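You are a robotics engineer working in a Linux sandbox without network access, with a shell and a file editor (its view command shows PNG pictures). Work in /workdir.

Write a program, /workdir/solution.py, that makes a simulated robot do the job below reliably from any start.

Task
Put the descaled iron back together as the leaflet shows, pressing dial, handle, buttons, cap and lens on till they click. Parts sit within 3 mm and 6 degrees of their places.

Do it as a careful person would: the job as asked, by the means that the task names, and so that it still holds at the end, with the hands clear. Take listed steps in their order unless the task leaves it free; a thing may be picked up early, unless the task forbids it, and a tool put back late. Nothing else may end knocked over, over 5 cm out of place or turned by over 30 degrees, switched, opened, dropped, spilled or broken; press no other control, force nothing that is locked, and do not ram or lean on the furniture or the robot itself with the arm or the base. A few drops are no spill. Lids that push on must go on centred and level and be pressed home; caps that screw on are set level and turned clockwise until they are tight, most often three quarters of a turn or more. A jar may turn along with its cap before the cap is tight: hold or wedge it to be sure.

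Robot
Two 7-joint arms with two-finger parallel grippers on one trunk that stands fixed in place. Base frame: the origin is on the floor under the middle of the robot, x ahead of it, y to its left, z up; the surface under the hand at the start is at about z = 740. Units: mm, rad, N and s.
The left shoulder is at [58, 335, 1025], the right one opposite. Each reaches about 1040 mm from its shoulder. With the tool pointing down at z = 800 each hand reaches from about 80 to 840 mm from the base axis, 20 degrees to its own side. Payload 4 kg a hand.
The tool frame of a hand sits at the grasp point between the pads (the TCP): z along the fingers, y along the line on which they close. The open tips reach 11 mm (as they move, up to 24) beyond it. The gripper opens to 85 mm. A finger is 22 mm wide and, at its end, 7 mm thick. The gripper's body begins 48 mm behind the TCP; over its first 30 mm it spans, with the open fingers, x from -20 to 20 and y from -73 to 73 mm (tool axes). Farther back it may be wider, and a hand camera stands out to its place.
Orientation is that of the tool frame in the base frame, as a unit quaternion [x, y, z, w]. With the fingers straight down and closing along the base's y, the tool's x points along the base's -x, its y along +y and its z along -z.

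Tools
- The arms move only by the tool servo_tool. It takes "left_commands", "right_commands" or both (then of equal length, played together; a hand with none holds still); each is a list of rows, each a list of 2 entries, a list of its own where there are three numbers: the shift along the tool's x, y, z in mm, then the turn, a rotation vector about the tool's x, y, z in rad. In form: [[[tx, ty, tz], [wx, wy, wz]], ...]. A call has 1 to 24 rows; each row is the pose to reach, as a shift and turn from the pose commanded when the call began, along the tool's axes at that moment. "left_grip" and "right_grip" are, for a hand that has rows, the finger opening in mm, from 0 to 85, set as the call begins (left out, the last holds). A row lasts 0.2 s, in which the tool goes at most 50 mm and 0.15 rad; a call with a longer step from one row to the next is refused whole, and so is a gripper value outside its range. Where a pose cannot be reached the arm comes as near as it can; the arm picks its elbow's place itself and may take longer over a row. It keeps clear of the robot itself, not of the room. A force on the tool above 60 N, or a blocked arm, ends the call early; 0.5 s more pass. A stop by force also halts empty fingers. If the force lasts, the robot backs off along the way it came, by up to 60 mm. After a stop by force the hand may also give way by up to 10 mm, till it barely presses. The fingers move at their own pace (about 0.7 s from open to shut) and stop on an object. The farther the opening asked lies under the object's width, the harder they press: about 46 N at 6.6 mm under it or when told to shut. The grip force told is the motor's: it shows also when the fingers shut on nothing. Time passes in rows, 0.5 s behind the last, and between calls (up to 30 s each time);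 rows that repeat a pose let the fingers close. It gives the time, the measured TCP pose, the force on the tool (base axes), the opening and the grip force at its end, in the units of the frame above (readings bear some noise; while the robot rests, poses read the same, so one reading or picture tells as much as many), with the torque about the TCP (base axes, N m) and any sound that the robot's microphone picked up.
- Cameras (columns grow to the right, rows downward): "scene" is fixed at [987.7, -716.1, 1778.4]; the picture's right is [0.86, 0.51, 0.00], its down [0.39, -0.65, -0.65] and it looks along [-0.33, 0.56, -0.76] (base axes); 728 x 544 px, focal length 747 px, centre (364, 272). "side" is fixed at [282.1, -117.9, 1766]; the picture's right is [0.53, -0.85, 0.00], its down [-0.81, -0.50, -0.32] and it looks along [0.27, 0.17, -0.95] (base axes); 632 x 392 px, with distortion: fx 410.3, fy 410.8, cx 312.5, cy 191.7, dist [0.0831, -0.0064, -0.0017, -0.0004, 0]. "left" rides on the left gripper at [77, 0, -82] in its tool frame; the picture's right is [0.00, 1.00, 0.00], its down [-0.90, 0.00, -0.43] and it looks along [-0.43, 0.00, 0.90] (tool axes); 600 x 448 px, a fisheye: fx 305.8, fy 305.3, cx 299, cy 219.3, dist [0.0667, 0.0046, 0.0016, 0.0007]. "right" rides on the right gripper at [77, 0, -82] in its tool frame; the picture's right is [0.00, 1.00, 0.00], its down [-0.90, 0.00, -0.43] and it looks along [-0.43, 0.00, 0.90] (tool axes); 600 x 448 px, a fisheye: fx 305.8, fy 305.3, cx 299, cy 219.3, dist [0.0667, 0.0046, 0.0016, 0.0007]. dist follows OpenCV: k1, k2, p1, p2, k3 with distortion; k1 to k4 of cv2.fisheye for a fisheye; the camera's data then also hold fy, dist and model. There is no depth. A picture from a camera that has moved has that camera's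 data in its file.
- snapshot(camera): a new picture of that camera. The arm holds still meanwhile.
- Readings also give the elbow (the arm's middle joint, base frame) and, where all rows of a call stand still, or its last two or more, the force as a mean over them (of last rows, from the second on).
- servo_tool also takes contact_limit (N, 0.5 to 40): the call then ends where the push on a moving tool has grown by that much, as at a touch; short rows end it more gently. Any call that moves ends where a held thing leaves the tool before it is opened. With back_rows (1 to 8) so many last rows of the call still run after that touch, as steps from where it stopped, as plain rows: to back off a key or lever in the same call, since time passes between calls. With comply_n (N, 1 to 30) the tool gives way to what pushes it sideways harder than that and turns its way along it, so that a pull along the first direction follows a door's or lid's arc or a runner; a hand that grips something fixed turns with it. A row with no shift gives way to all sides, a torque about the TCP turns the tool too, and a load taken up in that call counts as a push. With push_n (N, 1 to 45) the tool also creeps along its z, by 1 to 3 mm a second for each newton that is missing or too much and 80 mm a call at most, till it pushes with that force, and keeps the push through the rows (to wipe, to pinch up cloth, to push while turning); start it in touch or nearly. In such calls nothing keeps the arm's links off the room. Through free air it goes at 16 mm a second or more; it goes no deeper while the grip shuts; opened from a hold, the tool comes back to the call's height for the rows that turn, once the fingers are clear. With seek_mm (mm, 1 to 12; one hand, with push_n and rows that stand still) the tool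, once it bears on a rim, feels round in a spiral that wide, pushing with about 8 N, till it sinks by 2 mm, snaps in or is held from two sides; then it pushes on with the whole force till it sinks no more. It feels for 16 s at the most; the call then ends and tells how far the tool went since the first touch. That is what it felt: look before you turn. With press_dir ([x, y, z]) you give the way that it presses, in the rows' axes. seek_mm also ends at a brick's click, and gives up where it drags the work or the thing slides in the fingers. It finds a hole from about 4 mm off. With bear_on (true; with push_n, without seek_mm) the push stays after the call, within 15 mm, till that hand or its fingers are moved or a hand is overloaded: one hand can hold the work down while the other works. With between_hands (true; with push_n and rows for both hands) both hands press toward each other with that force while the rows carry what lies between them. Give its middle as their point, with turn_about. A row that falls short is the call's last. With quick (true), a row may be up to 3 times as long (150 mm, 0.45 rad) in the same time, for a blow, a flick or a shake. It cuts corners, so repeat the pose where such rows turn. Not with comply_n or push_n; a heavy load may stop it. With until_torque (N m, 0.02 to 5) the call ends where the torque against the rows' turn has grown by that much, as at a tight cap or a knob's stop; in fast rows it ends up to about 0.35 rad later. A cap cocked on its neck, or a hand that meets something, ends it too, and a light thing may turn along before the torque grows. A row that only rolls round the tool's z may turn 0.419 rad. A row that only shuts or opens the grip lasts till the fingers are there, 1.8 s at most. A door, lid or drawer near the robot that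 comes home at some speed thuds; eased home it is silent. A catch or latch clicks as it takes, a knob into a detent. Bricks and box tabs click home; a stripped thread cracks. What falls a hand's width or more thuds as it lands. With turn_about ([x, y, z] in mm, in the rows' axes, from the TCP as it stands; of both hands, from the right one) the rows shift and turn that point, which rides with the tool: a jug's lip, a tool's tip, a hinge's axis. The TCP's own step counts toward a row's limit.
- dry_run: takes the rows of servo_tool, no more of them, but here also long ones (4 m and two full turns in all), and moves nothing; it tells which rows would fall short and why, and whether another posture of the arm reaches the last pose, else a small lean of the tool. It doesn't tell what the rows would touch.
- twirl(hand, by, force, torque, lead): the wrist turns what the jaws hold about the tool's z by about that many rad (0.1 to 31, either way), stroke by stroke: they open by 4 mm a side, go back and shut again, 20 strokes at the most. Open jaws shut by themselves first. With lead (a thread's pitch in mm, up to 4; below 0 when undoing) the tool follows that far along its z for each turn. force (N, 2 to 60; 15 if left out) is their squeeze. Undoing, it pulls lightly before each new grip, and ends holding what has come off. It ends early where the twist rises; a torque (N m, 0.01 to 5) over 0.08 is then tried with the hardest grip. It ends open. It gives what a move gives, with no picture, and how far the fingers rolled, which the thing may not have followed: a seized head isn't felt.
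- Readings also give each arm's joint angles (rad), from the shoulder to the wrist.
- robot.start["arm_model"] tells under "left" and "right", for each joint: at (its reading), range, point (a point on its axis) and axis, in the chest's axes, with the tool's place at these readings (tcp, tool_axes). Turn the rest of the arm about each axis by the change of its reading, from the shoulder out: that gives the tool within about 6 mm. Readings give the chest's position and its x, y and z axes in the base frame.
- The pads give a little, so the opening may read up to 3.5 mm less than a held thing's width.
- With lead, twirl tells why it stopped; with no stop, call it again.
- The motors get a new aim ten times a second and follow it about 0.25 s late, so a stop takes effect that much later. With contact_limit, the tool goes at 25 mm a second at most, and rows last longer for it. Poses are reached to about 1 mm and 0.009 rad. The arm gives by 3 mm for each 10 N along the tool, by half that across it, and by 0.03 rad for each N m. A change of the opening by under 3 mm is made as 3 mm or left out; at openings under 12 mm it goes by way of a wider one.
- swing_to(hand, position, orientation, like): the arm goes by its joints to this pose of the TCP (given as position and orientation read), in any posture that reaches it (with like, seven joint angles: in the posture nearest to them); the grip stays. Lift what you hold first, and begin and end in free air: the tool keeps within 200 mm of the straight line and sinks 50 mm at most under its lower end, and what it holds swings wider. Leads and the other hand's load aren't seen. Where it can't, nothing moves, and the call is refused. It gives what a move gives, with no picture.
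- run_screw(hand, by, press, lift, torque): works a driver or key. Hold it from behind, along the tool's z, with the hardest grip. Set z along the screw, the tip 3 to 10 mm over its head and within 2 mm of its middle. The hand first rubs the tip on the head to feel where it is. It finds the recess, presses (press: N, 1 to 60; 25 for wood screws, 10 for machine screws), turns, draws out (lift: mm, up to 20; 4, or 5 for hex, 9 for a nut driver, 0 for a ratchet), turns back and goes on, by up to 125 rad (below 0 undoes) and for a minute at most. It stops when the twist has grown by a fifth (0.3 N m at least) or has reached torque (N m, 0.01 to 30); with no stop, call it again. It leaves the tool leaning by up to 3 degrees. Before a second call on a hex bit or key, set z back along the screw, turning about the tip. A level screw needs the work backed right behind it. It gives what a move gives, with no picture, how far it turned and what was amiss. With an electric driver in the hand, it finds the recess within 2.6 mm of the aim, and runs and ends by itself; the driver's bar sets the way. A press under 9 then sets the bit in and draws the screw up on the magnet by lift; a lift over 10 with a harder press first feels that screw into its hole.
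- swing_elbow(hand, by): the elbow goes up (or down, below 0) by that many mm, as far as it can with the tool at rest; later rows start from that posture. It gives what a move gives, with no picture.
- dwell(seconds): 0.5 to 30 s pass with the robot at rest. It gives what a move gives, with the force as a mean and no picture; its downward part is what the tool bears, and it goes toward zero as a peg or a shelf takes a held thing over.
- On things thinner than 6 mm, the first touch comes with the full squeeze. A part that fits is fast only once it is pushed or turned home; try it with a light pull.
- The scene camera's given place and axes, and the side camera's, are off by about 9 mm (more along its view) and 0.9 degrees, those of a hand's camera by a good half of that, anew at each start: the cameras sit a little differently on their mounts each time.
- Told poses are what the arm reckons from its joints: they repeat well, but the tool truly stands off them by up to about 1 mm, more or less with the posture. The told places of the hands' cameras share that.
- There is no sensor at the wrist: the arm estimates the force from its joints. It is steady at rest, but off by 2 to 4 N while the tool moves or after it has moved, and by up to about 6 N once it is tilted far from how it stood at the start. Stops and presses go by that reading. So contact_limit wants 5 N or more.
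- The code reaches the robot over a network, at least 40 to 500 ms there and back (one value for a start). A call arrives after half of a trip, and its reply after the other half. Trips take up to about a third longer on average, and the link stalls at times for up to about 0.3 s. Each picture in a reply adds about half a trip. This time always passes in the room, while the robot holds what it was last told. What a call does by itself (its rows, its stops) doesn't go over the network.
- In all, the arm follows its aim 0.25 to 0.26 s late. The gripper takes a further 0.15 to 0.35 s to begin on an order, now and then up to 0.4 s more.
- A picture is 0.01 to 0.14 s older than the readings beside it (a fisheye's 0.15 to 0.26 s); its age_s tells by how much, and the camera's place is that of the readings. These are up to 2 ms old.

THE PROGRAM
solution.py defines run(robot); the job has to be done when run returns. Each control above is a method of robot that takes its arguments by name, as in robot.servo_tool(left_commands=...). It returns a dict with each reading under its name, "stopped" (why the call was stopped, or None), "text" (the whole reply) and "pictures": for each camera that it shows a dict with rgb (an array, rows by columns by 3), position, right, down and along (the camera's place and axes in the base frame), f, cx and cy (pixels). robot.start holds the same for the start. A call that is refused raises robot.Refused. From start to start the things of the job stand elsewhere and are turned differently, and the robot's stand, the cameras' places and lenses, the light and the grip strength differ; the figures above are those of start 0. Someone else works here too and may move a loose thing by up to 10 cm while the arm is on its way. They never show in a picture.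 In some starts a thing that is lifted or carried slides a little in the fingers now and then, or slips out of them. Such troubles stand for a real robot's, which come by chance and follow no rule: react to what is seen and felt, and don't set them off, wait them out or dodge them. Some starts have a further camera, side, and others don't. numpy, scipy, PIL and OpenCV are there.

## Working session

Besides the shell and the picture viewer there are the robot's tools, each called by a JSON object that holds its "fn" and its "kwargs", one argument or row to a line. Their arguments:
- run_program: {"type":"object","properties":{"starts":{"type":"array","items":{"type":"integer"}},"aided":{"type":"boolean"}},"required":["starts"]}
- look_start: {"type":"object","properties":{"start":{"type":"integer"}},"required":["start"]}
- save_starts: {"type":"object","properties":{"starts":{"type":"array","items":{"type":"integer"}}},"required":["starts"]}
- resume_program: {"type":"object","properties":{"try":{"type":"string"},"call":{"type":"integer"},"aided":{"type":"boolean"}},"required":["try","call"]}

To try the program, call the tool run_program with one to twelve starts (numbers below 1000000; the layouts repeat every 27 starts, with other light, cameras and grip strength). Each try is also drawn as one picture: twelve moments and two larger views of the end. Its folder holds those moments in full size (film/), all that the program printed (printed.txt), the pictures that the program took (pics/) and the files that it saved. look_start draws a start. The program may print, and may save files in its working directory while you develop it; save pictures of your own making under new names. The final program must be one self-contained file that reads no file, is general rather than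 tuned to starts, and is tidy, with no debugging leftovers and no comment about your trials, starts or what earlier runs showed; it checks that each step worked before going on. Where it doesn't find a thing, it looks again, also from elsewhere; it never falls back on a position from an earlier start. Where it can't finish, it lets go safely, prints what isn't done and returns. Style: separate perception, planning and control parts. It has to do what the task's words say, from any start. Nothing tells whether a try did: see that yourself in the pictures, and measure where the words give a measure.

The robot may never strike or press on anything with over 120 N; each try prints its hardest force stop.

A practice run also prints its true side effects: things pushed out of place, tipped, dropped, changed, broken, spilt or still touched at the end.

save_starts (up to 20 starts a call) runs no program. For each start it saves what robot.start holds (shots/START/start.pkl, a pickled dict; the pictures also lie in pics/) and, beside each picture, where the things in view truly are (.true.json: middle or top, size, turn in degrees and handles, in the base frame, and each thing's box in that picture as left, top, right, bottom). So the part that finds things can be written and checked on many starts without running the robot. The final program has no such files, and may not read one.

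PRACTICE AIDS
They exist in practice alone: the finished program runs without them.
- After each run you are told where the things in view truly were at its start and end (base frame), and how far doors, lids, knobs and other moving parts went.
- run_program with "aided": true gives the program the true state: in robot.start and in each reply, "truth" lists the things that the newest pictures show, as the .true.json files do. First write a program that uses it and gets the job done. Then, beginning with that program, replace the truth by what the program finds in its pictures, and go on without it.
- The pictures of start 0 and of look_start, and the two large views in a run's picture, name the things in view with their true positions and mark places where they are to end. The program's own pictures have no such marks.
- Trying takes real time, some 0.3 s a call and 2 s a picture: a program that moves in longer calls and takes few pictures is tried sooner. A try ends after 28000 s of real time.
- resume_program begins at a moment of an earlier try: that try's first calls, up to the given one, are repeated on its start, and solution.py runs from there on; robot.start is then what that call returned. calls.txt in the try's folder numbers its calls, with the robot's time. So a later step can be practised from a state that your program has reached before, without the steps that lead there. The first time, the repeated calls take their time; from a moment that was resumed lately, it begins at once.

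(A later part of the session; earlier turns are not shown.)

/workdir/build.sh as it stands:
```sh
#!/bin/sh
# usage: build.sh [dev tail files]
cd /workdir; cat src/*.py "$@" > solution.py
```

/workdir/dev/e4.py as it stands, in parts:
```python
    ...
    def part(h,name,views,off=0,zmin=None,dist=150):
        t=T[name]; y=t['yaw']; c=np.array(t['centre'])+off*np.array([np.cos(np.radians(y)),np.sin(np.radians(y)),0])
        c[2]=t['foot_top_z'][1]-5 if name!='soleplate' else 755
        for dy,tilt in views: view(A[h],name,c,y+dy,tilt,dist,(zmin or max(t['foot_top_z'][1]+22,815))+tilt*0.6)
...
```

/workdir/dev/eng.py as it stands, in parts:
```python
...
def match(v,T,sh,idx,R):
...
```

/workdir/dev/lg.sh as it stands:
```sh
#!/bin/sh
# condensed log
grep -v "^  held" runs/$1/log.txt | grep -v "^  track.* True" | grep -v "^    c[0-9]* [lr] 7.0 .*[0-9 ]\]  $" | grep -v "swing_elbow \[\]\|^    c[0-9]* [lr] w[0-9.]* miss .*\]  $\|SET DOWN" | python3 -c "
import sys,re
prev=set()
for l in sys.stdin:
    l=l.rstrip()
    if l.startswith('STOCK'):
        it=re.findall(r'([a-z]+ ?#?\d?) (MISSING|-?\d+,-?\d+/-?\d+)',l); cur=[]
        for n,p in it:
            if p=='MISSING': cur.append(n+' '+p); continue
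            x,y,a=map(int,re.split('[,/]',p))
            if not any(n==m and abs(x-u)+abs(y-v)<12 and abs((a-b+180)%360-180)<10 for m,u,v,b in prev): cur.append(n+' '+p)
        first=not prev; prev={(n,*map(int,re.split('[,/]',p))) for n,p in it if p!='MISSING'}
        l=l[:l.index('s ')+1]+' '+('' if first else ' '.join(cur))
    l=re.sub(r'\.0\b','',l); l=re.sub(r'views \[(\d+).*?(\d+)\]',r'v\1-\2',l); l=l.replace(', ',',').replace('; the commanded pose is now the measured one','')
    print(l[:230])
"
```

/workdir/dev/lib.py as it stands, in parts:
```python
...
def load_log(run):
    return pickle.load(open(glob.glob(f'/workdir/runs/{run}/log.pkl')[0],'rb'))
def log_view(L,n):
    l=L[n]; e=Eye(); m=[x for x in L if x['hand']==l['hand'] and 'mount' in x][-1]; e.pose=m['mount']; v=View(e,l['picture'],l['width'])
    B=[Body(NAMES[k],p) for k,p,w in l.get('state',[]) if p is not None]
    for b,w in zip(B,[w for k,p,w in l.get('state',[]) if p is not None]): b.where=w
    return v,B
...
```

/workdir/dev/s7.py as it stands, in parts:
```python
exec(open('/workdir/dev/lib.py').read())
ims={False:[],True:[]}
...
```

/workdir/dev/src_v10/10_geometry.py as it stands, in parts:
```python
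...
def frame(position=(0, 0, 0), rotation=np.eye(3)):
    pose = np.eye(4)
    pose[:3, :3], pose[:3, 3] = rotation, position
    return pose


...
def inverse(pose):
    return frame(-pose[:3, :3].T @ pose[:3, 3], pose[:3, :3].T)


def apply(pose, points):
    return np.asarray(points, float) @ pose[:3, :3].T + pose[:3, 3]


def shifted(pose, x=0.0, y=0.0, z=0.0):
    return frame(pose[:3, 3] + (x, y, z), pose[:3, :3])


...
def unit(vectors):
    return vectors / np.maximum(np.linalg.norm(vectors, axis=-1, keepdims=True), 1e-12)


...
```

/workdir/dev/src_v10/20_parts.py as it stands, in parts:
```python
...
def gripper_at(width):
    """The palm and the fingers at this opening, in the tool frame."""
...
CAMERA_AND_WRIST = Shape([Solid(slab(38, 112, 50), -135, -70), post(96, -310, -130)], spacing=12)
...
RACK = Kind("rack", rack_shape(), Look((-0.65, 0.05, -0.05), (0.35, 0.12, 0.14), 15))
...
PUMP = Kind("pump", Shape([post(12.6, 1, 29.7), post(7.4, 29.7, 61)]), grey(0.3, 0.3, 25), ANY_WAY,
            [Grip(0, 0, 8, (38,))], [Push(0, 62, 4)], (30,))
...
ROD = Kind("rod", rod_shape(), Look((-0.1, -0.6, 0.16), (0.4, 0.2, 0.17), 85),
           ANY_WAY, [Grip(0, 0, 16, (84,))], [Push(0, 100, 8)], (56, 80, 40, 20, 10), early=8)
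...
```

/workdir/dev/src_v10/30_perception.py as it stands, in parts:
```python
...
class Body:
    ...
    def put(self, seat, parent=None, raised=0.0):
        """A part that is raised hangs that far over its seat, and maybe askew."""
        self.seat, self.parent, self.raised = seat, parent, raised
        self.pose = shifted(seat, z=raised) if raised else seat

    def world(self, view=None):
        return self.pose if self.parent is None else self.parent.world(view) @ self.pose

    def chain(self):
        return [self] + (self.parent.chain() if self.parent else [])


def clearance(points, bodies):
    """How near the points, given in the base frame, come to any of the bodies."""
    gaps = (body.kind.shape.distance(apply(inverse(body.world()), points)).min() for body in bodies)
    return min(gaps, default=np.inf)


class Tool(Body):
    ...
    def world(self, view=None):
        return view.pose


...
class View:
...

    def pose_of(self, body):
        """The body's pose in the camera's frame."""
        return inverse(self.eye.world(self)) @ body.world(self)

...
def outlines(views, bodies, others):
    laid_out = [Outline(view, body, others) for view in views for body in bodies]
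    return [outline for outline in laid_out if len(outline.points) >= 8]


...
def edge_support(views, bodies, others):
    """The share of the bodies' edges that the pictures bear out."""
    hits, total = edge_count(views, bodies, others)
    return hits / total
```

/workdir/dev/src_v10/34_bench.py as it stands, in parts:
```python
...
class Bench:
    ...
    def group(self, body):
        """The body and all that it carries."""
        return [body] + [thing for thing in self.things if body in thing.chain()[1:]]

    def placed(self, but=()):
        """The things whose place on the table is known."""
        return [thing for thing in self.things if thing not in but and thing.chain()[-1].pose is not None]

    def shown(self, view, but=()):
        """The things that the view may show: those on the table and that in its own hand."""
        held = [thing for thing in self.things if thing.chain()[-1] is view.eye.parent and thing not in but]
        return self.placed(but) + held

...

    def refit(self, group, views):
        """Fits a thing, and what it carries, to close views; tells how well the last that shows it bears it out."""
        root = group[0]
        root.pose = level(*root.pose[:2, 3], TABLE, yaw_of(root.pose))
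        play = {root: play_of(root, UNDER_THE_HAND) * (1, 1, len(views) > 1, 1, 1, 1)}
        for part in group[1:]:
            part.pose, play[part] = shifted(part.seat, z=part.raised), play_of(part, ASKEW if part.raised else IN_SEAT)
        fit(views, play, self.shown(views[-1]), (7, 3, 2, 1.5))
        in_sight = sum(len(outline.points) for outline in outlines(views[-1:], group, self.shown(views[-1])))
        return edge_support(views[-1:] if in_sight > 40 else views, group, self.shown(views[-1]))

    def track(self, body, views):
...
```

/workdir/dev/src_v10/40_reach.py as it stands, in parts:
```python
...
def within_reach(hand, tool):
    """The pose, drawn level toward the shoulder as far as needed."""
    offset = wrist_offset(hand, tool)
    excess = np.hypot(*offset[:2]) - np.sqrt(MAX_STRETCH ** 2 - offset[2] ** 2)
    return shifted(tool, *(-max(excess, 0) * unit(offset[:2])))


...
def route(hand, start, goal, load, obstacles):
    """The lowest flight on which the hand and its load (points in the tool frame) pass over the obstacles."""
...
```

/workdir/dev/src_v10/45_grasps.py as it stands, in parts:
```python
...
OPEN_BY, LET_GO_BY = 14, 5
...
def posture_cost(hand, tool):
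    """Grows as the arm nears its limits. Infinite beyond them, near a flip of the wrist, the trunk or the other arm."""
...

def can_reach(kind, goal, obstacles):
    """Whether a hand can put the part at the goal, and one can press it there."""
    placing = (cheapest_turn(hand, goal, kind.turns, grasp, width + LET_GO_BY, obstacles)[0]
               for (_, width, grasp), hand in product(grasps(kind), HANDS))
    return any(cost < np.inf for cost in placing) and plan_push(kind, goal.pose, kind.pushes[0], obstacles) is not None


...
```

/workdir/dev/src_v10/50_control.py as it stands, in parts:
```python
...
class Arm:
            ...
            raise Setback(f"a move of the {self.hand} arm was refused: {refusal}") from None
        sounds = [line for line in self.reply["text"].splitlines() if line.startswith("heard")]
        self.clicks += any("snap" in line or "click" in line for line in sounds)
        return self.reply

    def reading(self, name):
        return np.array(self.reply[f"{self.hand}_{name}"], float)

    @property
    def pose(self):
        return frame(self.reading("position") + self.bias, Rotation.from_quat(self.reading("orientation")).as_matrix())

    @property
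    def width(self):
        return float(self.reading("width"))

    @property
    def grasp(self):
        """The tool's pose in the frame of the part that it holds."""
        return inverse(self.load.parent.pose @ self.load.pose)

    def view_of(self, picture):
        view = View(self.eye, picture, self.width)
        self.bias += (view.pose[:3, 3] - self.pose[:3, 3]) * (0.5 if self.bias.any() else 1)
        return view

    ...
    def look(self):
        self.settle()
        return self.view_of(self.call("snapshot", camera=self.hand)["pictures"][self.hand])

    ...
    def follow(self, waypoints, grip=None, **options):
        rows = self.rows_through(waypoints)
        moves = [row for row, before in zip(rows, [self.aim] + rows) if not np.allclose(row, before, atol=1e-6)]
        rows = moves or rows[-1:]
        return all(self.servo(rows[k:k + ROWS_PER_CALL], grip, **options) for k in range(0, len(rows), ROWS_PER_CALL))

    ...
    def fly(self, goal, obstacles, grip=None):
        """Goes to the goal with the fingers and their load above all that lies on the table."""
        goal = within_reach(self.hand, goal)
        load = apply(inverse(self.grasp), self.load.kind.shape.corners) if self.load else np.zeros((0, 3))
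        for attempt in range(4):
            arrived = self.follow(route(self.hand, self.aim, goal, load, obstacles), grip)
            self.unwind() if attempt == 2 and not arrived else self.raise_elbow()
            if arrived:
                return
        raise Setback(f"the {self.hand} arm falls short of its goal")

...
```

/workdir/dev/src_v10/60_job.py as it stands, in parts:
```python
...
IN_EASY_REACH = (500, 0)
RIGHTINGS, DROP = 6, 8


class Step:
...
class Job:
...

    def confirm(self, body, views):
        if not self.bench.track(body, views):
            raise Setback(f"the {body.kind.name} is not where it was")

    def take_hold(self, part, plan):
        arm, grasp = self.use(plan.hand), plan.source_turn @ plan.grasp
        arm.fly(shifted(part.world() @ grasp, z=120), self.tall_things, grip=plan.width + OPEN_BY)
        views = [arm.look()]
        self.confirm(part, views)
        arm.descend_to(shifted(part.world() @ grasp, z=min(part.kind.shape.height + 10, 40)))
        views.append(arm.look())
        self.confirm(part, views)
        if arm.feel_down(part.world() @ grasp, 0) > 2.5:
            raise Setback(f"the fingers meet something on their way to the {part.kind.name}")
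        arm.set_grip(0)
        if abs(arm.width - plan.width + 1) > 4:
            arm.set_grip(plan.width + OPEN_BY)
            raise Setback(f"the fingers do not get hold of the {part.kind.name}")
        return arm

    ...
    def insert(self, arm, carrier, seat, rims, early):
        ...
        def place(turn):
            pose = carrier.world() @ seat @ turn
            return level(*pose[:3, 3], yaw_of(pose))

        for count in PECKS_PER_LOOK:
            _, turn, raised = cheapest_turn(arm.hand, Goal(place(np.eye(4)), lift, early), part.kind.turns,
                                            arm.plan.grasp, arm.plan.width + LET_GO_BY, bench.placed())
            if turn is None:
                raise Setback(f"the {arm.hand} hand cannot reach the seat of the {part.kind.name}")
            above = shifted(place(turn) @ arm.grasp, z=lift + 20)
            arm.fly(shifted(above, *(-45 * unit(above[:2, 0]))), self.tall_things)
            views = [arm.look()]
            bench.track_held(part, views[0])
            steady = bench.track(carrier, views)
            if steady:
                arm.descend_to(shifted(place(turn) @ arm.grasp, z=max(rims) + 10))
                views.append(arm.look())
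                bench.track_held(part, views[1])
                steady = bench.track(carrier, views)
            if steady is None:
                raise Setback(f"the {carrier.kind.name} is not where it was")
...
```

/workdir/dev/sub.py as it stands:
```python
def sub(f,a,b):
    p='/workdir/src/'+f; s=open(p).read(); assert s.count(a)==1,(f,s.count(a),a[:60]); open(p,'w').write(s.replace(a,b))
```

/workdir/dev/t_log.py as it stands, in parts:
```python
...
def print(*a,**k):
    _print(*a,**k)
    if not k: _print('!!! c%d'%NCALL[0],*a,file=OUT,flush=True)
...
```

```bash
cd /workdir; grep -n -B12 -A3 '!!! c157' runs/033_start18/log.txt | cut -c1-200; grep -n -B8 -A1 '!!! c531\|!!! c735' runs/033_start15/log.txt | cut -c1-200; grep -A60 "^STEP cap" runs/033_start14/log.txt | cut -c1-150 | head -50
```

```text
71-    c142 l w60.8 miss [ 2.4 -1.   7.8] z0.1 F [-1  2 11] d [ 0.5 -0.2] r [6 0 0]  
72-    c143 l w60.1 miss [ 0.8 -0.1  0.3] z0.4 F [-2  2  1] d [ 0.5 -0.2] r [ 7 -1  3]  
73-    c144 l 7.0 w59.7 miss [ 0.7 -0.3  9.6] z0.6 F [-1  0  2]  T
74-  PRESS skirt x-5 gap0.6 click False left tilt-7 c134
75-STEP tank c145
76-## tank right cost0 tilt-0 early0 c145 t287
77-    c148 swing_elbow []
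78-  track tank [30] True [ 0.  -0.5  0.   0.1  0.1 -2.5] sup75
79-  track tank [30, 31] True [ 0.2 -0.   0.2 -0.3  0.3  4.2] sup76
80-    c155 r 7.0 w62.4 miss [ 0.1 -0.5  0.1] z0.1 F [ 0  0 -1]  
81-    c156 r w48.0 miss [ 0.  -0.4  0.5] z0.5 F [ 0  0 -1]  
82-    c157 r w35.5 miss [ 0.5 -0.2  0.9] z45.9 F [ 0  0 -1]  stopped in row 2 (right hand): the held thing left the tool; the commanded pose is now the measured one
83:!!! c157 Setback: the right arm stopped in row 2 (right hand): the held thing left the tool; the commanded pose is now the measured one.
84-    c162 swing_elbow []
85-    c166 swing_elbow []
86-    c173 swing_elbow []
325-## handle left cost1 tilt-7 early0 c522 t1049
326-    c523 l w42.2 miss [-0.7 -0.2 -1.3] z886.5 F [-2  2  2]  stops so far: 2
327-  track handle [99] True [ 0.1 -0.2  0.   0.  -0.  -7.8] sup91
328-    c526 l 10.0 w42.2 miss [-0.2  0.4 -0.4] z807.0 F [0 1 1]  stops so far: 2
329-  track handle [99, 100] True [-0.1  0.   0.  -0.   0.  -0.1] sup89
330-    c529 l 7.0 w42.2 miss [ 0.3 -0.1 -0.2] z-0.2 F [0 1 0]  stops so far: 2
331-    c530 l w28.9 miss [ 0.2  0.1 -0.2] z-0.2 F [0 1 0]  stops so far: 2
332-    c531 l w0.0 miss [ 0.5  0.  -0.3] z44.7 F [1 2 1]  stops so far: 2 | stopped in row 2 (left hand): the held thing left the tool; the commanded pose is now the measured one
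333:!!! c531 Setback: the left arm stopped in row 2 (left hand): the held thing left the tool; the commanded pose is now the measured one.
334-    c534 l w85.1 miss [-0.6 -0.4 -0.2] z191.1 F [0 1 0]  stops so far: 2
--
511-  track cap [135] True [-0.9 -0.2  0.  -0.2  0.3  0. ] sup88
512-    c727 r 10.0 w35.0 miss [ 0.4 -0.   0.3] z792.9 F [-2  0  0]  stops so far: 4
513-  track cap [135, 136] True [-0.3 -0.3 -1.3 -0.1 -0.1 -0. ] sup89
514-    c730 r 7.0 w35.0 miss [-0.2 -0.4 -0.5] z-0.5 F [ 0 -1  1]  stops so far: 4
515-    c731 r w22.0 miss [ 0.3 -0.6  0.6] z0.6 F [-1 -2  1]  stops so far: 4
516-    c732 r w22.0 miss [-0.4 -0.3 -0.6] z44.4 F [-1 -1 -2]  stops so far: 4
517-  held 137 [-0.6  0.7  0.  -0.5  0.   0.6] sup67 w 22.0
518-    c735 r w0.0 miss [-123.9  -46.1   -0.9] z153.8 F [0 1 0]  heard: thud | stops so far: 4 | stopped in row 12 (right hand): the held thing left the tool; the commanded pose is now the measured o
519:!!! c735 Setback: the right arm stopped in row 12 (right hand): the held thing left the tool; the commanded pose is now the measured one.
520-    c738 r w84.7 miss [-0.1 -0.1  1. ] z225.2 F [ 0 -1  2]  stops so far: 4
STEP cap c471
## cap right cost5 tilt-14 early0 c471 t978
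  track cap [84] True [-0.1 -0.2  0.  -0.   0.3  0. ] sup84
  track cap [84, 85] True [-0.2 -0.1 -1.7 -0.1 -0.1 -0. ] sup98
    c478 r 7.0 w34.7 miss [-0.4  0.6 -0.2] z-0.2 F [1 2 3]  
    c479 r w21.7 miss [0.  1.  0.8] z0.8 F [1 2 4]  
  held 86 [ 0.4  1.   0.   0.8 -0.  -1. ] sup61 w 21.7
  held 87 [-0.1 -0.   0.   0.7  0.  -1.2] sup84 w 21.7
  track tank [87] True [-1.1 -0.1 -0.1  0.3  0.8  3.7] sup83
  held 88 [-0.   0.1 -0.  -0.2  0.   0.2] sup98 w 21.7
  track tank [87, 88] True [ 0.  -0.   0.2  0.1 -0.1 -0.4] sup76
    c489 r 7.0 w21.7 miss [ 0.2 -0.2  4.6] z5.6 F [0 0 3]  T
  GAUGE cap -2.6
    c490 r 7.0 w21.7 miss [-0.4  0.5 15. ] z8.0 F [0 1 1]  T
    c491 r 7.0 w21.7 miss [ 0.1  0.5 15. ] z8.0 F [0 1 1]  T
    c492 r 7.0 w21.7 miss [-0.3  0.3 14.9] z7.9 F [1 1 1]  T
    c493 r 7.0 w21.7 miss [-0.4  0.  14.8] z7.8 F [1 2 2]  T
    c494 r 7.0 w21.7 miss [ 0.1  0.2 14.8] z7.8 F [1 1 2]  T
    c495 r 7.0 w21.7 miss [-0.  -0.1 14.9] z7.9 F [0 0 2]  T
    c496 r 7.0 w21.7 miss [ 0.1  0.2 14.7] z7.7 F [1 0 1]  T
    c497 r 7.0 w21.7 miss [ 0.1 -0.  15.1] z8.1 F [0 0 1]  T
    c498 r 7.0 w21.7 miss [-0.1  0.2 14.8] z7.8 F [0 0 1]  T
    c499 r 7.0 w21.7 miss [-0.2  0.3 14.7] z7.7 F [ 0 -1  1]  T
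    c500 r 7.0 w21.7 miss [ 0.1 -0.1 14.7] z7.7 F [2 0 1]  T
    c501 r 7.0 w21.7 miss [-0.4 -0.2 14.7] z7.7 F [1 0 1]  T
    c502 r 7.0 w21.7 miss [-0.6  0.4 14.8] z7.8 F [1 0 3]  T
    c503 r 7.0 w21.7 miss [ 0.1 -0.1 14.8] z7.8 F [0 2 2]  T
    c504 r 7.0 w21.7 miss [-0.  -0.3 14.3] z7.3 F [1 2 1]  T
    c505 r 7.0 w21.7 miss [-0.5 -0.  14.6] z7.6 F [-1  1  1]  T
  FEEL cap False calls 17 gap7.6 off 0.2 -1.3 right
  held 89 [-0.1  0.1  0.   0.6  0.  -1.1] sup77 w 21.7
  track tank [89] True [-0.5  0.1 -0.2  0.1 -0.7  4.5] sup82
  held 90 [ 0.3  0.1  0.   0.1  0.  -0.3] sup96 w 21.7
  track tank [89, 90] True [ 0.   0.  -0.  -0.2 -0.5 -0.8] sup71
    c512 r 7.0 w21.7 miss [ 0.3 -0.4  6.8] z7.8 F [0 1 2]  T
  GAUGE cap -0.2
    c513 r 7.0 w21.7 miss [ 0.2  0.2 14.7] z7.7 F [-1  1  2]  T
    c514 r 7.0 w21.7 miss [ 0.3 -0.3 14.7] z7.7 F [0 2 1]  T
    c515 r 7.0 w21.7 miss [ 0.2 -0.4 14.8] z7.8 F [0 1 1]  T
    c516 r 7.0 w21.7 miss [ 0.3 -1.1 14.8] z7.8 F [1 2 1]  T
    c517 r 7.0 w21.7 miss [-0.2 -0.2 14.7] z7.7 F [1 0 2]  T
    c518 r 7.0 w21.7 miss [ 0.3 -0.6 14.8] z7.8 F [0 1 1]  T
    c519 r 7.0 w21.7 miss [ 0.2 -0.9 14.4] z7.4 F [0 1 1]  T
    c520 r 7.0 w21.7 miss [-0.2 -0.9 14.9] z7.9 F [1 1 2]  T
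    c521 r 7.0 w21.7 miss [-0.4  0.1  8.1] z1.1 F [1 2 2]  T
  FEEL cap True calls 10 gap1.1 off -0.9 0.3 right
  track cap [91] True [ 1.2  0.4  0.1  0.4 -0.2 -4.3] sup78
    c529 r 7.0 w0.0 miss [-0.4 -0.4 11.2] z2.2 F [3 0 2]  T
    c530 r w0.0 miss [1.5 0.6 7.8] z1.8 F [ 2  0 12] d [0.2 0.2] r [0 0 0]  
    c531 r w0.0 miss [ 3.3  0.9 13.2] z1.0 F [ 2  0 20] d [ 0.8 -0.2] r [6 2 0]  
```

```bash
cd /workdir; python3 - <<'E'
exec(open('dev/sub.py').read())
sub('30_perception.py','''    def pose_of(self, body):
''','''    def foreseen(self, pose, width):
        """The same camera's geometry with the tool in another pose and at another opening."""
        view = copy(self)
        view.pose, view.gripper = pose, gripper_at(round(min(width, 85)))
        return view

    def pose_of(self, body):
''')
sub('34_bench.py','''    def refit(self, group, views):
''','''    def in_sight(self, body, view):
        """How many edge samples the view should show of the body and all that is joined to it."""
        return sum(len(outline.points) for outline in outlines([view], self.group(body.chain()[-1]), self.shown(view)))

    def refit(self, group, views):
''')
sub('34_bench.py','''        in_sight = sum(len(outline.points) for outline in outlines(views[-1:], group, self.shown(views[-1])))
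        return edge_support(views[-1:] if in_sight > 40 else views, group, self.shown(views[-1]))
''','''        return edge_support(views[-1:] if self.in_sight(root, views[-1]) > 40 else views, group, self.shown(views[-1]))
''')
sub('45_grasps.py','''def can_reach(kind, goal, obstacles):
''','''def plan_lookouts(hand, above, back, width, load, obstacles):
    """Poses at and beside one right above the work where the hand and its load are clear; first the one drawn back."""
    points, poses = np.vstack([gripper_at(round(width)).points, CAMERA_AND_WRIST.points, load]), []
    for x, y in ((-back, 0), (0, 0), (-20, 60), (-20, -60), (-70, 0)):
        tool = within_reach(hand, shifted(above, *(x * unit(above[:2, 0]) + y * unit(above[:2, 1]))))
        if x == y == 0 or posture_cost(hand, tool) < np.inf and clearance(apply(tool, points), obstacles) > 12:
            poses.append(tool)
    return poses


def can_reach(kind, goal, obstacles):
''')
sub('50_control.py','''    def view_of(self, picture):
''','''    @property
    def load_points(self):
        """Points on the held part, in the tool frame."""
        shape = self.load and self.load.kind.shape
        return apply(inverse(self.grasp), np.vstack([shape.corners, shape.points[::4]])) if shape else np.zeros((0, 3))

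    def view_of(self, picture):
''')
sub('50_control.py','''        load = apply(inverse(self.grasp), self.load.kind.shape.corners) if self.load else np.zeros((0, 3))
        for attempt in range(4):
            arrived = self.follow(route(self.hand, self.aim, goal, load, obstacles), grip)
''','''        for attempt in range(4):
            arrived = self.follow(route(self.hand, self.aim, goal, self.load_points, obstacles), grip)
''')
sub('60_job.py','''    def confirm(self, body, views):
''','''    def look_down_on(self, body, arm, above, back=0, grip=None):
        """Takes a picture of the body from above, or from one side if the load or a neighbour would hide it."""
        width = grip or arm.width
        poses = plan_lookouts(arm.hand, above, back, width, arm.load_points, self.bench.placed())
        counts = np.array([self.bench.in_sight(body, arm.first_view.foreseen(pose, width)) for pose in poses])
        arm.fly(poses[np.argmax(counts >= ENOUGH_IN_SIGHT * counts.max())], self.tall_things, grip)
        return arm.look()

    def confirm(self, body, views):
''')
sub('60_job.py','''        arm.fly(shifted(part.world() @ grasp, z=120), self.tall_things, grip=plan.width + OPEN_BY)
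        views = [arm.look()]
''','''        views = [self.look_down_on(part, arm, shifted(part.world() @ grasp, z=120), grip=min(plan.width + OPEN_BY, 85))]
''')
sub('60_job.py','''            above = shifted(place(turn) @ arm.grasp, z=lift + 20)
            arm.fly(shifted(above, *(-45 * unit(above[:2, 0]))), self.tall_things)
            views = [arm.look()]
''','''            views = [self.look_down_on(carrier, arm, shifted(place(turn) @ arm.grasp, z=lift + 20), back=45)]
''')
sub('60_job.py','''RIGHTINGS, DROP = 6, 8
''','''RIGHTINGS, DROP = 6, 8
ENOUGH_IN_SIGHT = 0.2
''')
E
cat > /tmp/v3.py <<'E'
exec(open('/workdir/dev/lib.py').read())
import re,collections
R=collections.defaultdict(list)
for run in sorted(glob.glob('/workdir/runs/03[13]_start*')):
    L=load_log(run.split('/')[-1]); prev=None; pick=False
    for l in open(run+'/log.txt'):
        m=re.match(r'  track ([\w ]+) \[(\d+)\] (\w+).*sup(\d+)',l)
        if m and (prev==int(m[2]) or pick):
            n=int(m[2]); v,B=log_view(L,n); hand=L[n]['hand']
            H=[b for b in B if b.where=='held']; O=[b for b in B if b.where!='held']
            if H:
                h=H[0]; rel=inverse(v.pose)@h.pose; h.put(rel,v.eye.parent); load=apply(rel,h.kind.shape.points[::3]); above=shifted(v.pose,*(45*unit(v.pose[:2,0]))); T=[b for b in B if b.where=='iron']; name='put '+h.kind.name
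            else:
                load=np.zeros((0,3)); above=v.pose; t=min([b for b in O if b.kind.name==m[1]],key=lambda b:np.linalg.norm((b.pose-v.pose)[:2,3])); name='get '+m[1]
                T=[b for b in B if b.where=='iron'] if t.where=='iron' else [b for b in B if b.kind in (RACK,PUMP,ROD) and b.where=='loose'] if t.kind in (PUMP,ROD) else [t]
            P=plan_lookouts(hand,above,45*bool(H),L[n]['width'],load,O)
            c=np.array([sum(len(o.points) for o in outlines([v.foreseen(p,L[n]['width'])],T,B)) for p in P])
            k=np.argmax(c>=0.2*c.max()); d=np.linalg.norm((P[k]-v.pose)[:3,3])
            R[name].append((round(c[0]/max(c.max(),1),2),len(P),int(c[0]),int(c[k]),round(d)))
        if l.startswith('##'): pick=True
        elif l.startswith('  track'): pick=False
        m=re.match(r'  held (\d+)',l); prev=int(m[1]) if m else None
for k in R: print(k,len(R[k]),[(float(a),*b) for a,*b in sorted(R[k])[:3]],'changed',[(float(a),*b) for a,*b in R[k] if b[-1]>3])
E
python3 /tmp/v3.py
```

```text
get thermostat 15 [(0.92, 5, 312, 312, 0), (0.92, 5, 312, 312, 0), (0.96, 5, 312, 312, 0)] changed []
put thermostat 12 [(0.75, 5, 668, 668, 0), (0.77, 5, 666, 666, 0), (0.77, 5, 669, 669, 0)] changed []
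get seal 13 [(0.97, 5, 120, 120, 0), (0.99, 5, 124, 124, 0), (0.99, 5, 124, 124, 0)] changed []
put seal 12 [(0.55, 5, 411, 411, 0), (0.72, 5, 478, 478, 0), (0.73, 5, 747, 747, 0)] changed []
get skirt 13 [(0.88, 5, 517, 517, 0), (0.97, 5, 553, 553, 0), (1.0, 5, 562, 562, 0)] changed []
put skirt 12 [(0.0, 3, 0, 225, 65), (0.31, 5, 181, 181, 0), (0.48, 5, 391, 391, 0)] changed [(0.0, 3, 0, 225, 65)]
get tank 13 [(0.77, 5, 518, 518, 0), (0.78, 5, 525, 525, 0), (0.78, 5, 525, 525, 0)] changed []
put tank 11 [(0.45, 5, 329, 329, 0), (0.52, 5, 313, 313, 0), (0.52, 5, 357, 357, 0)] changed []
get heel rest 21 [(0.77, 5, 437, 437, 2), (0.8, 5, 457, 457, 0), (0.8, 5, 459, 459, 0)] changed []
put heel rest 18 [(0.51, 5, 552, 552, 2), (0.53, 5, 486, 486, 0), (0.56, 5, 520, 520, 0)] changed []
get dial 13 [(0.95, 5, 140, 140, 0), (0.96, 5, 140, 140, 0), (0.96, 5, 142, 142, 0)] changed []
put dial 11 [(0.65, 5, 921, 921, 0), (0.67, 5, 893, 893, 0), (0.78, 5, 1003, 1003, 0)] changed []
get pump 22 [(0.81, 5, 901, 901, 0), (0.87, 5, 972, 972, 0), (0.88, 5, 955, 955, 0)] changed []
put pump 22 [(0.65, 5, 1192, 1192, 0), (0.72, 5, 1291, 1291, 0), (0.77, 5, 1455, 1455, 0)] changed []
get handle 34 [(0.67, 5, 413, 413, 0), (0.67, 5, 413, 413, 0), (0.67, 5, 413, 413, 0)] changed []
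put handle 24 [(0.0, 5, 0, 610, 65), (0.0, 5, 0, 611, 65), (0.0, 5, 0, 616, 65)] changed [(0.13, 5, 125, 937, 65), (0.2, 5, 153, 178, 45), (0.11, 5, 119, 871, 65), (0.0, 5, 0, 611, 65), (0.0, 5, 0, 628, 65), (0.0, 5, 0, 633, 65), (0.0, 5, 0, 627, 65), (0.0, 5, 0, 610, 65), (0.0, 5, 0, 616, 65), (0.0, 5, 0, 626, 65)]
get button 20 [(0.98, 5, 82, 82, 0), (0.98, 5, 82, 82, 0), (0.99, 4, 83, 83, 0)] changed []
put button 20 [(0.62, 5, 1191, 1191, 0), (0.62, 5, 1280, 1280, 0), (0.64, 5, 1273, 1273, 0)] changed []
get rod 10 [(0.64, 5, 505, 505, 0), (0.68, 5, 646, 646, 0), (0.8, 5, 809, 809, 0)] changed []
put rod 10 [(0.51, 5, 848, 848, 0), (0.53, 5, 845, 845, 0), (0.53, 5, 897, 897, 0)] changed []
get lens 11 [(0.95, 5, 78, 78, 0), (0.99, 5, 81, 81, 0), (0.99, 5, 82, 82, 0)] changed []
put lens 10 [(0.53, 5, 795, 795, 0), (0.53, 5, 1027, 1027, 0), (0.64, 5, 1148, 1148, 0)] changed []
get cap 12 [(0.92, 5, 78, 78, 0), (0.95, 5, 82, 82, 0), (0.98, 5, 84, 84, 0)] changed []
put cap 11 [(0.7, 5, 1228, 1228, 0), (0.7, 5, 1245, 1245, 0), (0.71, 5, 1047, 1047, 0)] changed []
```

```bash
cd /workdir; python3 - <<'E'
exec(open('dev/sub.py').read())
sub('60_job.py','''        counts = np.array([self.bench.in_sight(body, arm.first_view.foreseen(pose, width)) for pose in poses])
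        arm.fly(poses[np.argmax(counts >= ENOUGH_IN_SIGHT * counts.max())], self.tall_things, grip)
''','''        counts = [self.bench.in_sight(body, arm.first_view.foreseen(pose, width)) for pose in poses]
        arm.fly(poses[0 if counts[0] >= ENOUGH_IN_SIGHT * max(counts) else np.argmax(counts)], self.tall_things, grip)
''')
E
awk 'length>120{print FILENAME":"FNR": "$0}' src/*.py; nproc; grep -n "swing_to\|snapshot" runs/033_start16/calls.txt | sed -n 1,3p; sed -n 517,523p runs/033_start16/calls.txt; wc -l runs/033_start16/calls.txt; cat dev/x/stop.py; python3 dev/resume.py 033_start16 520; ls -la solution.py
```

```text
2
8:8 17.8 s snapshot
11:11 22.5 s snapshot
14:14 28.5 s snapshot
517 1116.2 s servo_tool
518 1117.5 s servo_tool
519 1119.6 s servo_tool
520 1120.8 s servo_tool
521 1126.5 s servo_tool
522 1130.7 s servo_tool
523 1131.9 s dwell
926 runs/033_start16/calls.txt
_ph=Job.press_home
def press_home(j,step):
    _ph(j,step)
    if step.kind is SKIRT:
        for s in j.steps: s.done=True
Job.press_home=press_home
-rw-r--r-- 1 agent agent 115805 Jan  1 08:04 solution.py
```

{"fn": "resume_program", "kwargs": {
  "try": "033_start16",
  "call": 520,
  "aided": true
}}

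```text
start 16: the program ran to its end; ended at 1559 s after 211 calls; force stops 0; side effects: none; picture: runs/034_start16/film.png
truly, at the start (base frame, mm): steel iron soleplate middle [524.0, 1.0, 762.0], turned -89.0 degrees; cream thermostat middle [428.0, -232.0, 759.0], turned -106.0 degrees; red steam seal middle [676.0, -93.0, 756.0], turned -98.0 degrees; dark heat skirt middle [577.0, 233.0, 748.0], turned 13.0 degrees; teal water tank middle [668.0, -252.0, 767.0], turned -19.0 degrees; white heel rest middle [736.0, 440.0, 772.0], turned 42.0 degrees; white piston pump middle [426.0, -36.0, 777.0], turned -88.0 degrees; white piston pump middle [427.0, -86.0, 777.0], turned -88.0 degrees; green anti-scale rod middle [429.0, -137.0, 796.0], turned -88.0 degrees; yellow heat dial middle [520.0, -426.0, 747.0], turned 93.0 degrees; iron handle middle [408.0, 253.0, 755.0], turned -96.0 degrees; blue pump button middle [643.0, 40.0, 747.0], turned 8.0 degrees; blue pump button middle [363.0, -206.0, 747.0], turned 136.0 degrees; white filler cap middle [650.0, -153.0, 748.0], turned -148.0 degrees; orange pilot lens middle [564.0, -321.0, 747.0], turned -161.0 degrees; wooden parts rack middle [427.0, -61.0, 760.0], turned -88.0 degrees
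truly, at the end (base frame, mm): steel iron soleplate middle [525.0, 2.0, 762.0], turned -89.0 degrees; cream thermostat middle [525.0, 42.0, 767.0], turned -88.0 degrees; red steam seal middle [526.0, -47.0, 764.0], turned -82.0 degrees; dark heat skirt middle [525.0, 5.0, 764.0], turned -89.0 degrees; teal water tank middle [526.0, -41.0, 799.0], turned -88.0 degrees; white heel rest middle [524.0, 94.0, 804.0], turned -89.0 degrees; white piston pump middle [538.0, -16.0, 827.0], turned -88.0 degrees; white piston pump middle [513.0, -17.0, 827.0], turned -118.0 degrees; green anti-scale rod middle [527.0, -46.0, 820.0], turned -120.0 degrees; yellow heat dial middle [525.0, 42.0, 783.0], turned -176.0 degrees; iron handle middle [525.0, 25.0, 841.0], turned -89.0 degrees; blue pump button middle [513.0, -16.0, 857.0], turned 38.0 degrees; blue pump button middle [538.0, -16.0, 857.0], turned 136.0 degrees; white filler cap middle [528.0, -76.0, 804.0], turned -72.0 degrees; orange pilot lens middle [524.0, 94.0, 857.0], turned -121.0 degrees
The iron is back together.
```

```bash
cd /workdir; head -40 runs/034_start16/log.txt | cut -c1-170; sh dev/lg.sh 034_start16 | cut -c1-170 | grep -v "^    c\|^STEP\|GAUGE"
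```

```text
STEP handle c4
## handle right cost5 tilt7 early0 c4 t1125
  track handle [2] True [ 0.6 -0.5  0.   0.  -0.3  7.1] sup86
  track handle [2, 3] True [ 0.1  0.  -0.2 -0.  -0.8  0.4] sup77
    c12 r 7.0 w42.3 miss [-0.3 -0.1 -0.5] z-0.5 F [0 1 0]  
    c13 r w28.3 miss [-0.4 -0.1 -0.5] z-0.5 F [1 1 1]  
  held 4 [-0.5  0.2  0.2  0.4  1.9  0.8] sup74 w 28.3
  held 5 [ 0.   0.1  0.  -0.2 -0.7 -0.6] sup74 w 28.3
  track soleplate [5] True [-3.4  0.5  0.   0.4  1.3 -6.1] sup70
  held 6 [-0.  -0.  -0.1 -0.   0.4 -0. ] sup76 w 28.3
  track soleplate [5, 6] True [-0.2  0.2 -0.5  0.1  0.2 -0.2] sup0
    c24 r 7.0 w28.3 miss [ 0.1 -0.   8.7] z1.7 F [0 0 0]  T
  FEEL handle True calls 1 gap1.7 off 0.0 0.0 right
  track handle [7] True [ 0.5 -0.2  0.6 -2.2  0.4 -4.3] sup76
    c32 r 7.0 w0.0 miss [ 0.1  0.1 11.3] z2.3 F [-1  1  1]  T
    c33 r w0.0 miss [1.7 0.5 7.4] z1.5 F [ 0 -1 12] d [0.1 0.9] r [0 3 0]  
    c34 r w0.0 miss [ 2.7  0.6 13.3] z1.4 F [-1 -1 19] d [0.2 1.2] r [1 4 1]  
    c35 r w0.0 miss [ 3.5 -0.5 19.2] z0.8 F [-2 -4 28] d [-0.1  0.5] r [3 0 0]  heard: snap
    c36 r w0.0 miss [-0.2  0.1  0.2] z1.0 F [1 2 2] d [-0.3  0. ] r [0 3 1]  
    c37 r 7.0 w0.0 miss [ 0.6 -0.4 10.3] z1.3 F [0 0 0]  T
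  PRESS handle x-42 gap1.3 click True right tilt-7 c26
STEP button c38
## button right cost7 tilt-0 early0 c38 t1198
  track button [8] True [ 0.4  1.1  0.   0.  -0.   0. ] sup98
  track button [8, 9] True [-0.  -0.3 -0.  -0.  -0.   0. ] sup79
    c45 r 7.0 w32.0 miss [ 0.5  0.6 -0.3] z-0.3 F [1 1 2]  
    c46 r w17.7 miss [ 0.6  0.7 -0.3] z-0.3 F [0 1 2]  
  held 10 [-0.2  0.3  0.   0.   0.  -0.1] sup69 w 17.7
  held 11 [ 0.   0.  -0.   0.1 -0.  -0.3] sup71 w 17.7
  track handle [11] True [ 0.6  0.6 -0.2 -0.1 -0.7  0.5] sup76
  held 12 [-0.  -0.   0.   0.   0.  -0.1] sup64 w 17.7
  track handle [11, 12] True [ 0.2 -0.  -0.1  0.4  0.7  0.3] sup70
    c56 r 7.0 w17.7 miss [0.2 0.1 7.1] z8.1 F [0 2 1]  T
  GAUGE button 0.2
    c57 r 7.0 w17.7 miss [ 0.5 -0.   8.2] z1.2 F [0 0 0]  T
  FEEL button True calls 2 gap1.2 off 0.0 0.0 right
  track button [13] True [-0.5  0.   0.2  0.3  0.7  7.7] sup72
    c65 r 7.0 w0.0 miss [ 0.1  0.6 11.3] z2.3 F [1 0 0]  T
    c66 r w0.0 miss [1.7 1.6 7.8] z1.8 F [ 1  1 10] d [ 0.  -0.1] r [ 0 -4 11]  
    c67 r w0.0 miss [ 3.1  1.9 13.2] z0.4 F [-1  2 18] d [ 0.2 -0.6] r [ 1  0 11]  heard: snap
## handle right cost5 tilt7 early0 c4 t1125
  FEEL handle True calls 1 gap1.7 off 0 0 right
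  PRESS handle x-42 gap1.3 click True right tilt-7 c26
## button right cost7 tilt-0 early0 c38 t1198
  FEEL button True calls 2 gap1.2 off 0 0 right
  PRESS button x0 gap0.9 click True right tilt7 c59
## button left cost7 tilt-0 early0 c70 t1256
  FEEL button True calls 2 gap1.2 off 0 0 left
  PRESS button x0 gap0.2 click True left tilt7 c92
## rod left cost2 tilt-0 early2 c103 t1320
  FEEL rod True calls 2 gap1.6 off 0 0 left
  PRESS rod x0 gap0.2 click False left tilt-7 c124
## cap right cost5 tilt-14 early0 c134 t1412
  FEEL cap True calls 4 gap1.2 off -0 -0.5 right
  PRESS cap x0 gap1.2 click True right tilt7 c160
## lens right cost7 tilt-0 early0 c172 t1488
  FEEL lens True calls 4 gap0.4 off -0 -0 right
  PRESS lens x0 gap1.2 click True right tilt-7 c195
!!! c211 The iron is back together.
END c211 t1559 cpu95 rss184
```

View /workdir/runs/034_start16/film.png

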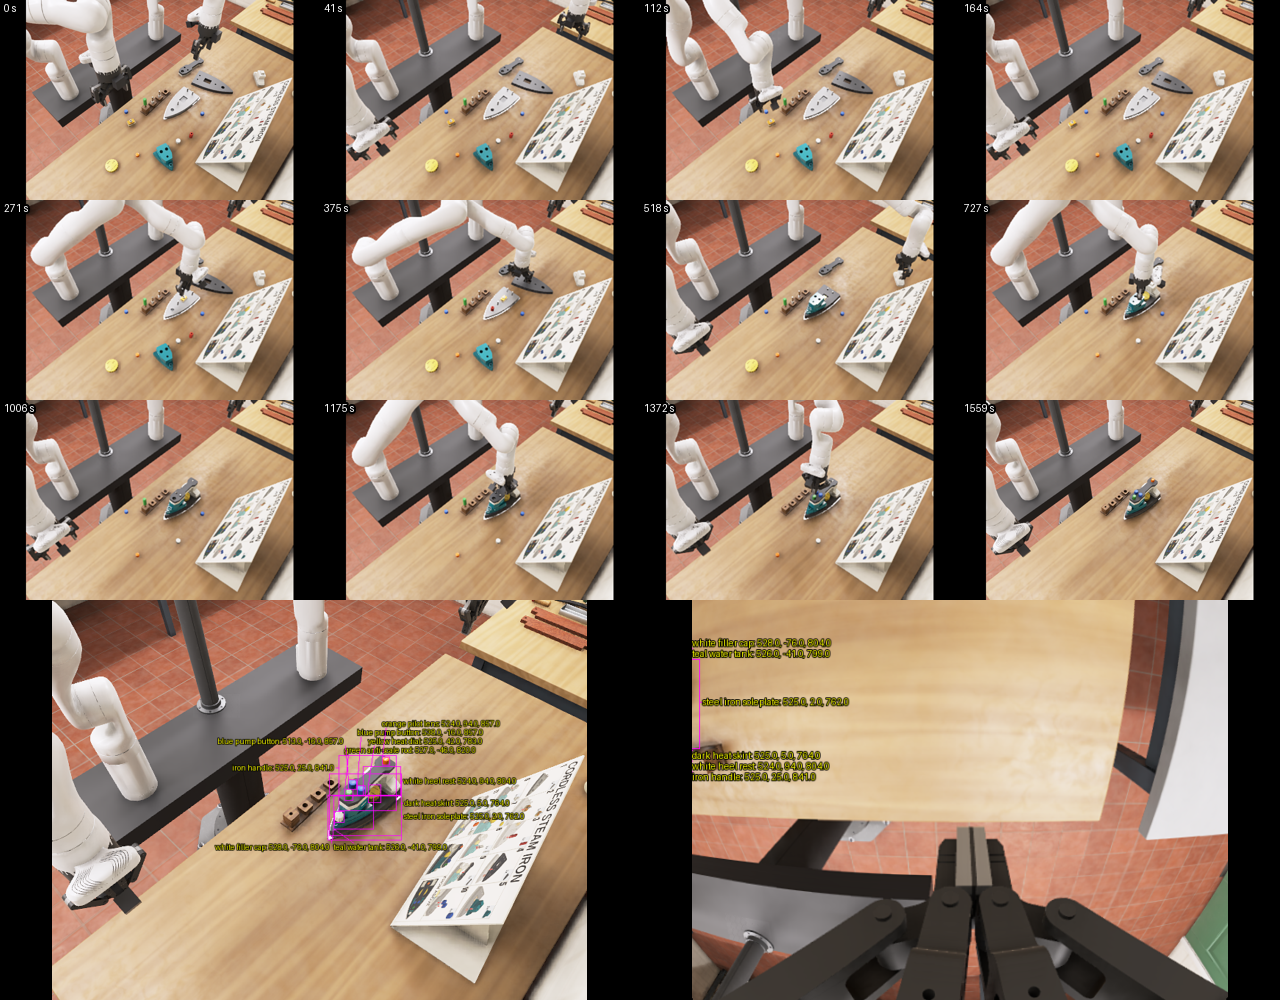

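```bash
cd /workdir; cp -r src dev/src_v11; ./build.sh; cp solution.py dev/final_v11.py; python3 -c "import solution"; grep -n "open(\|pickle\|truth\|say(" solution.py; wc -l solution.py; md5sum solution.py
```

```text
1932 solution.py
2dd0c866244047cc0688ff89d3a3d15b  solution.py
```

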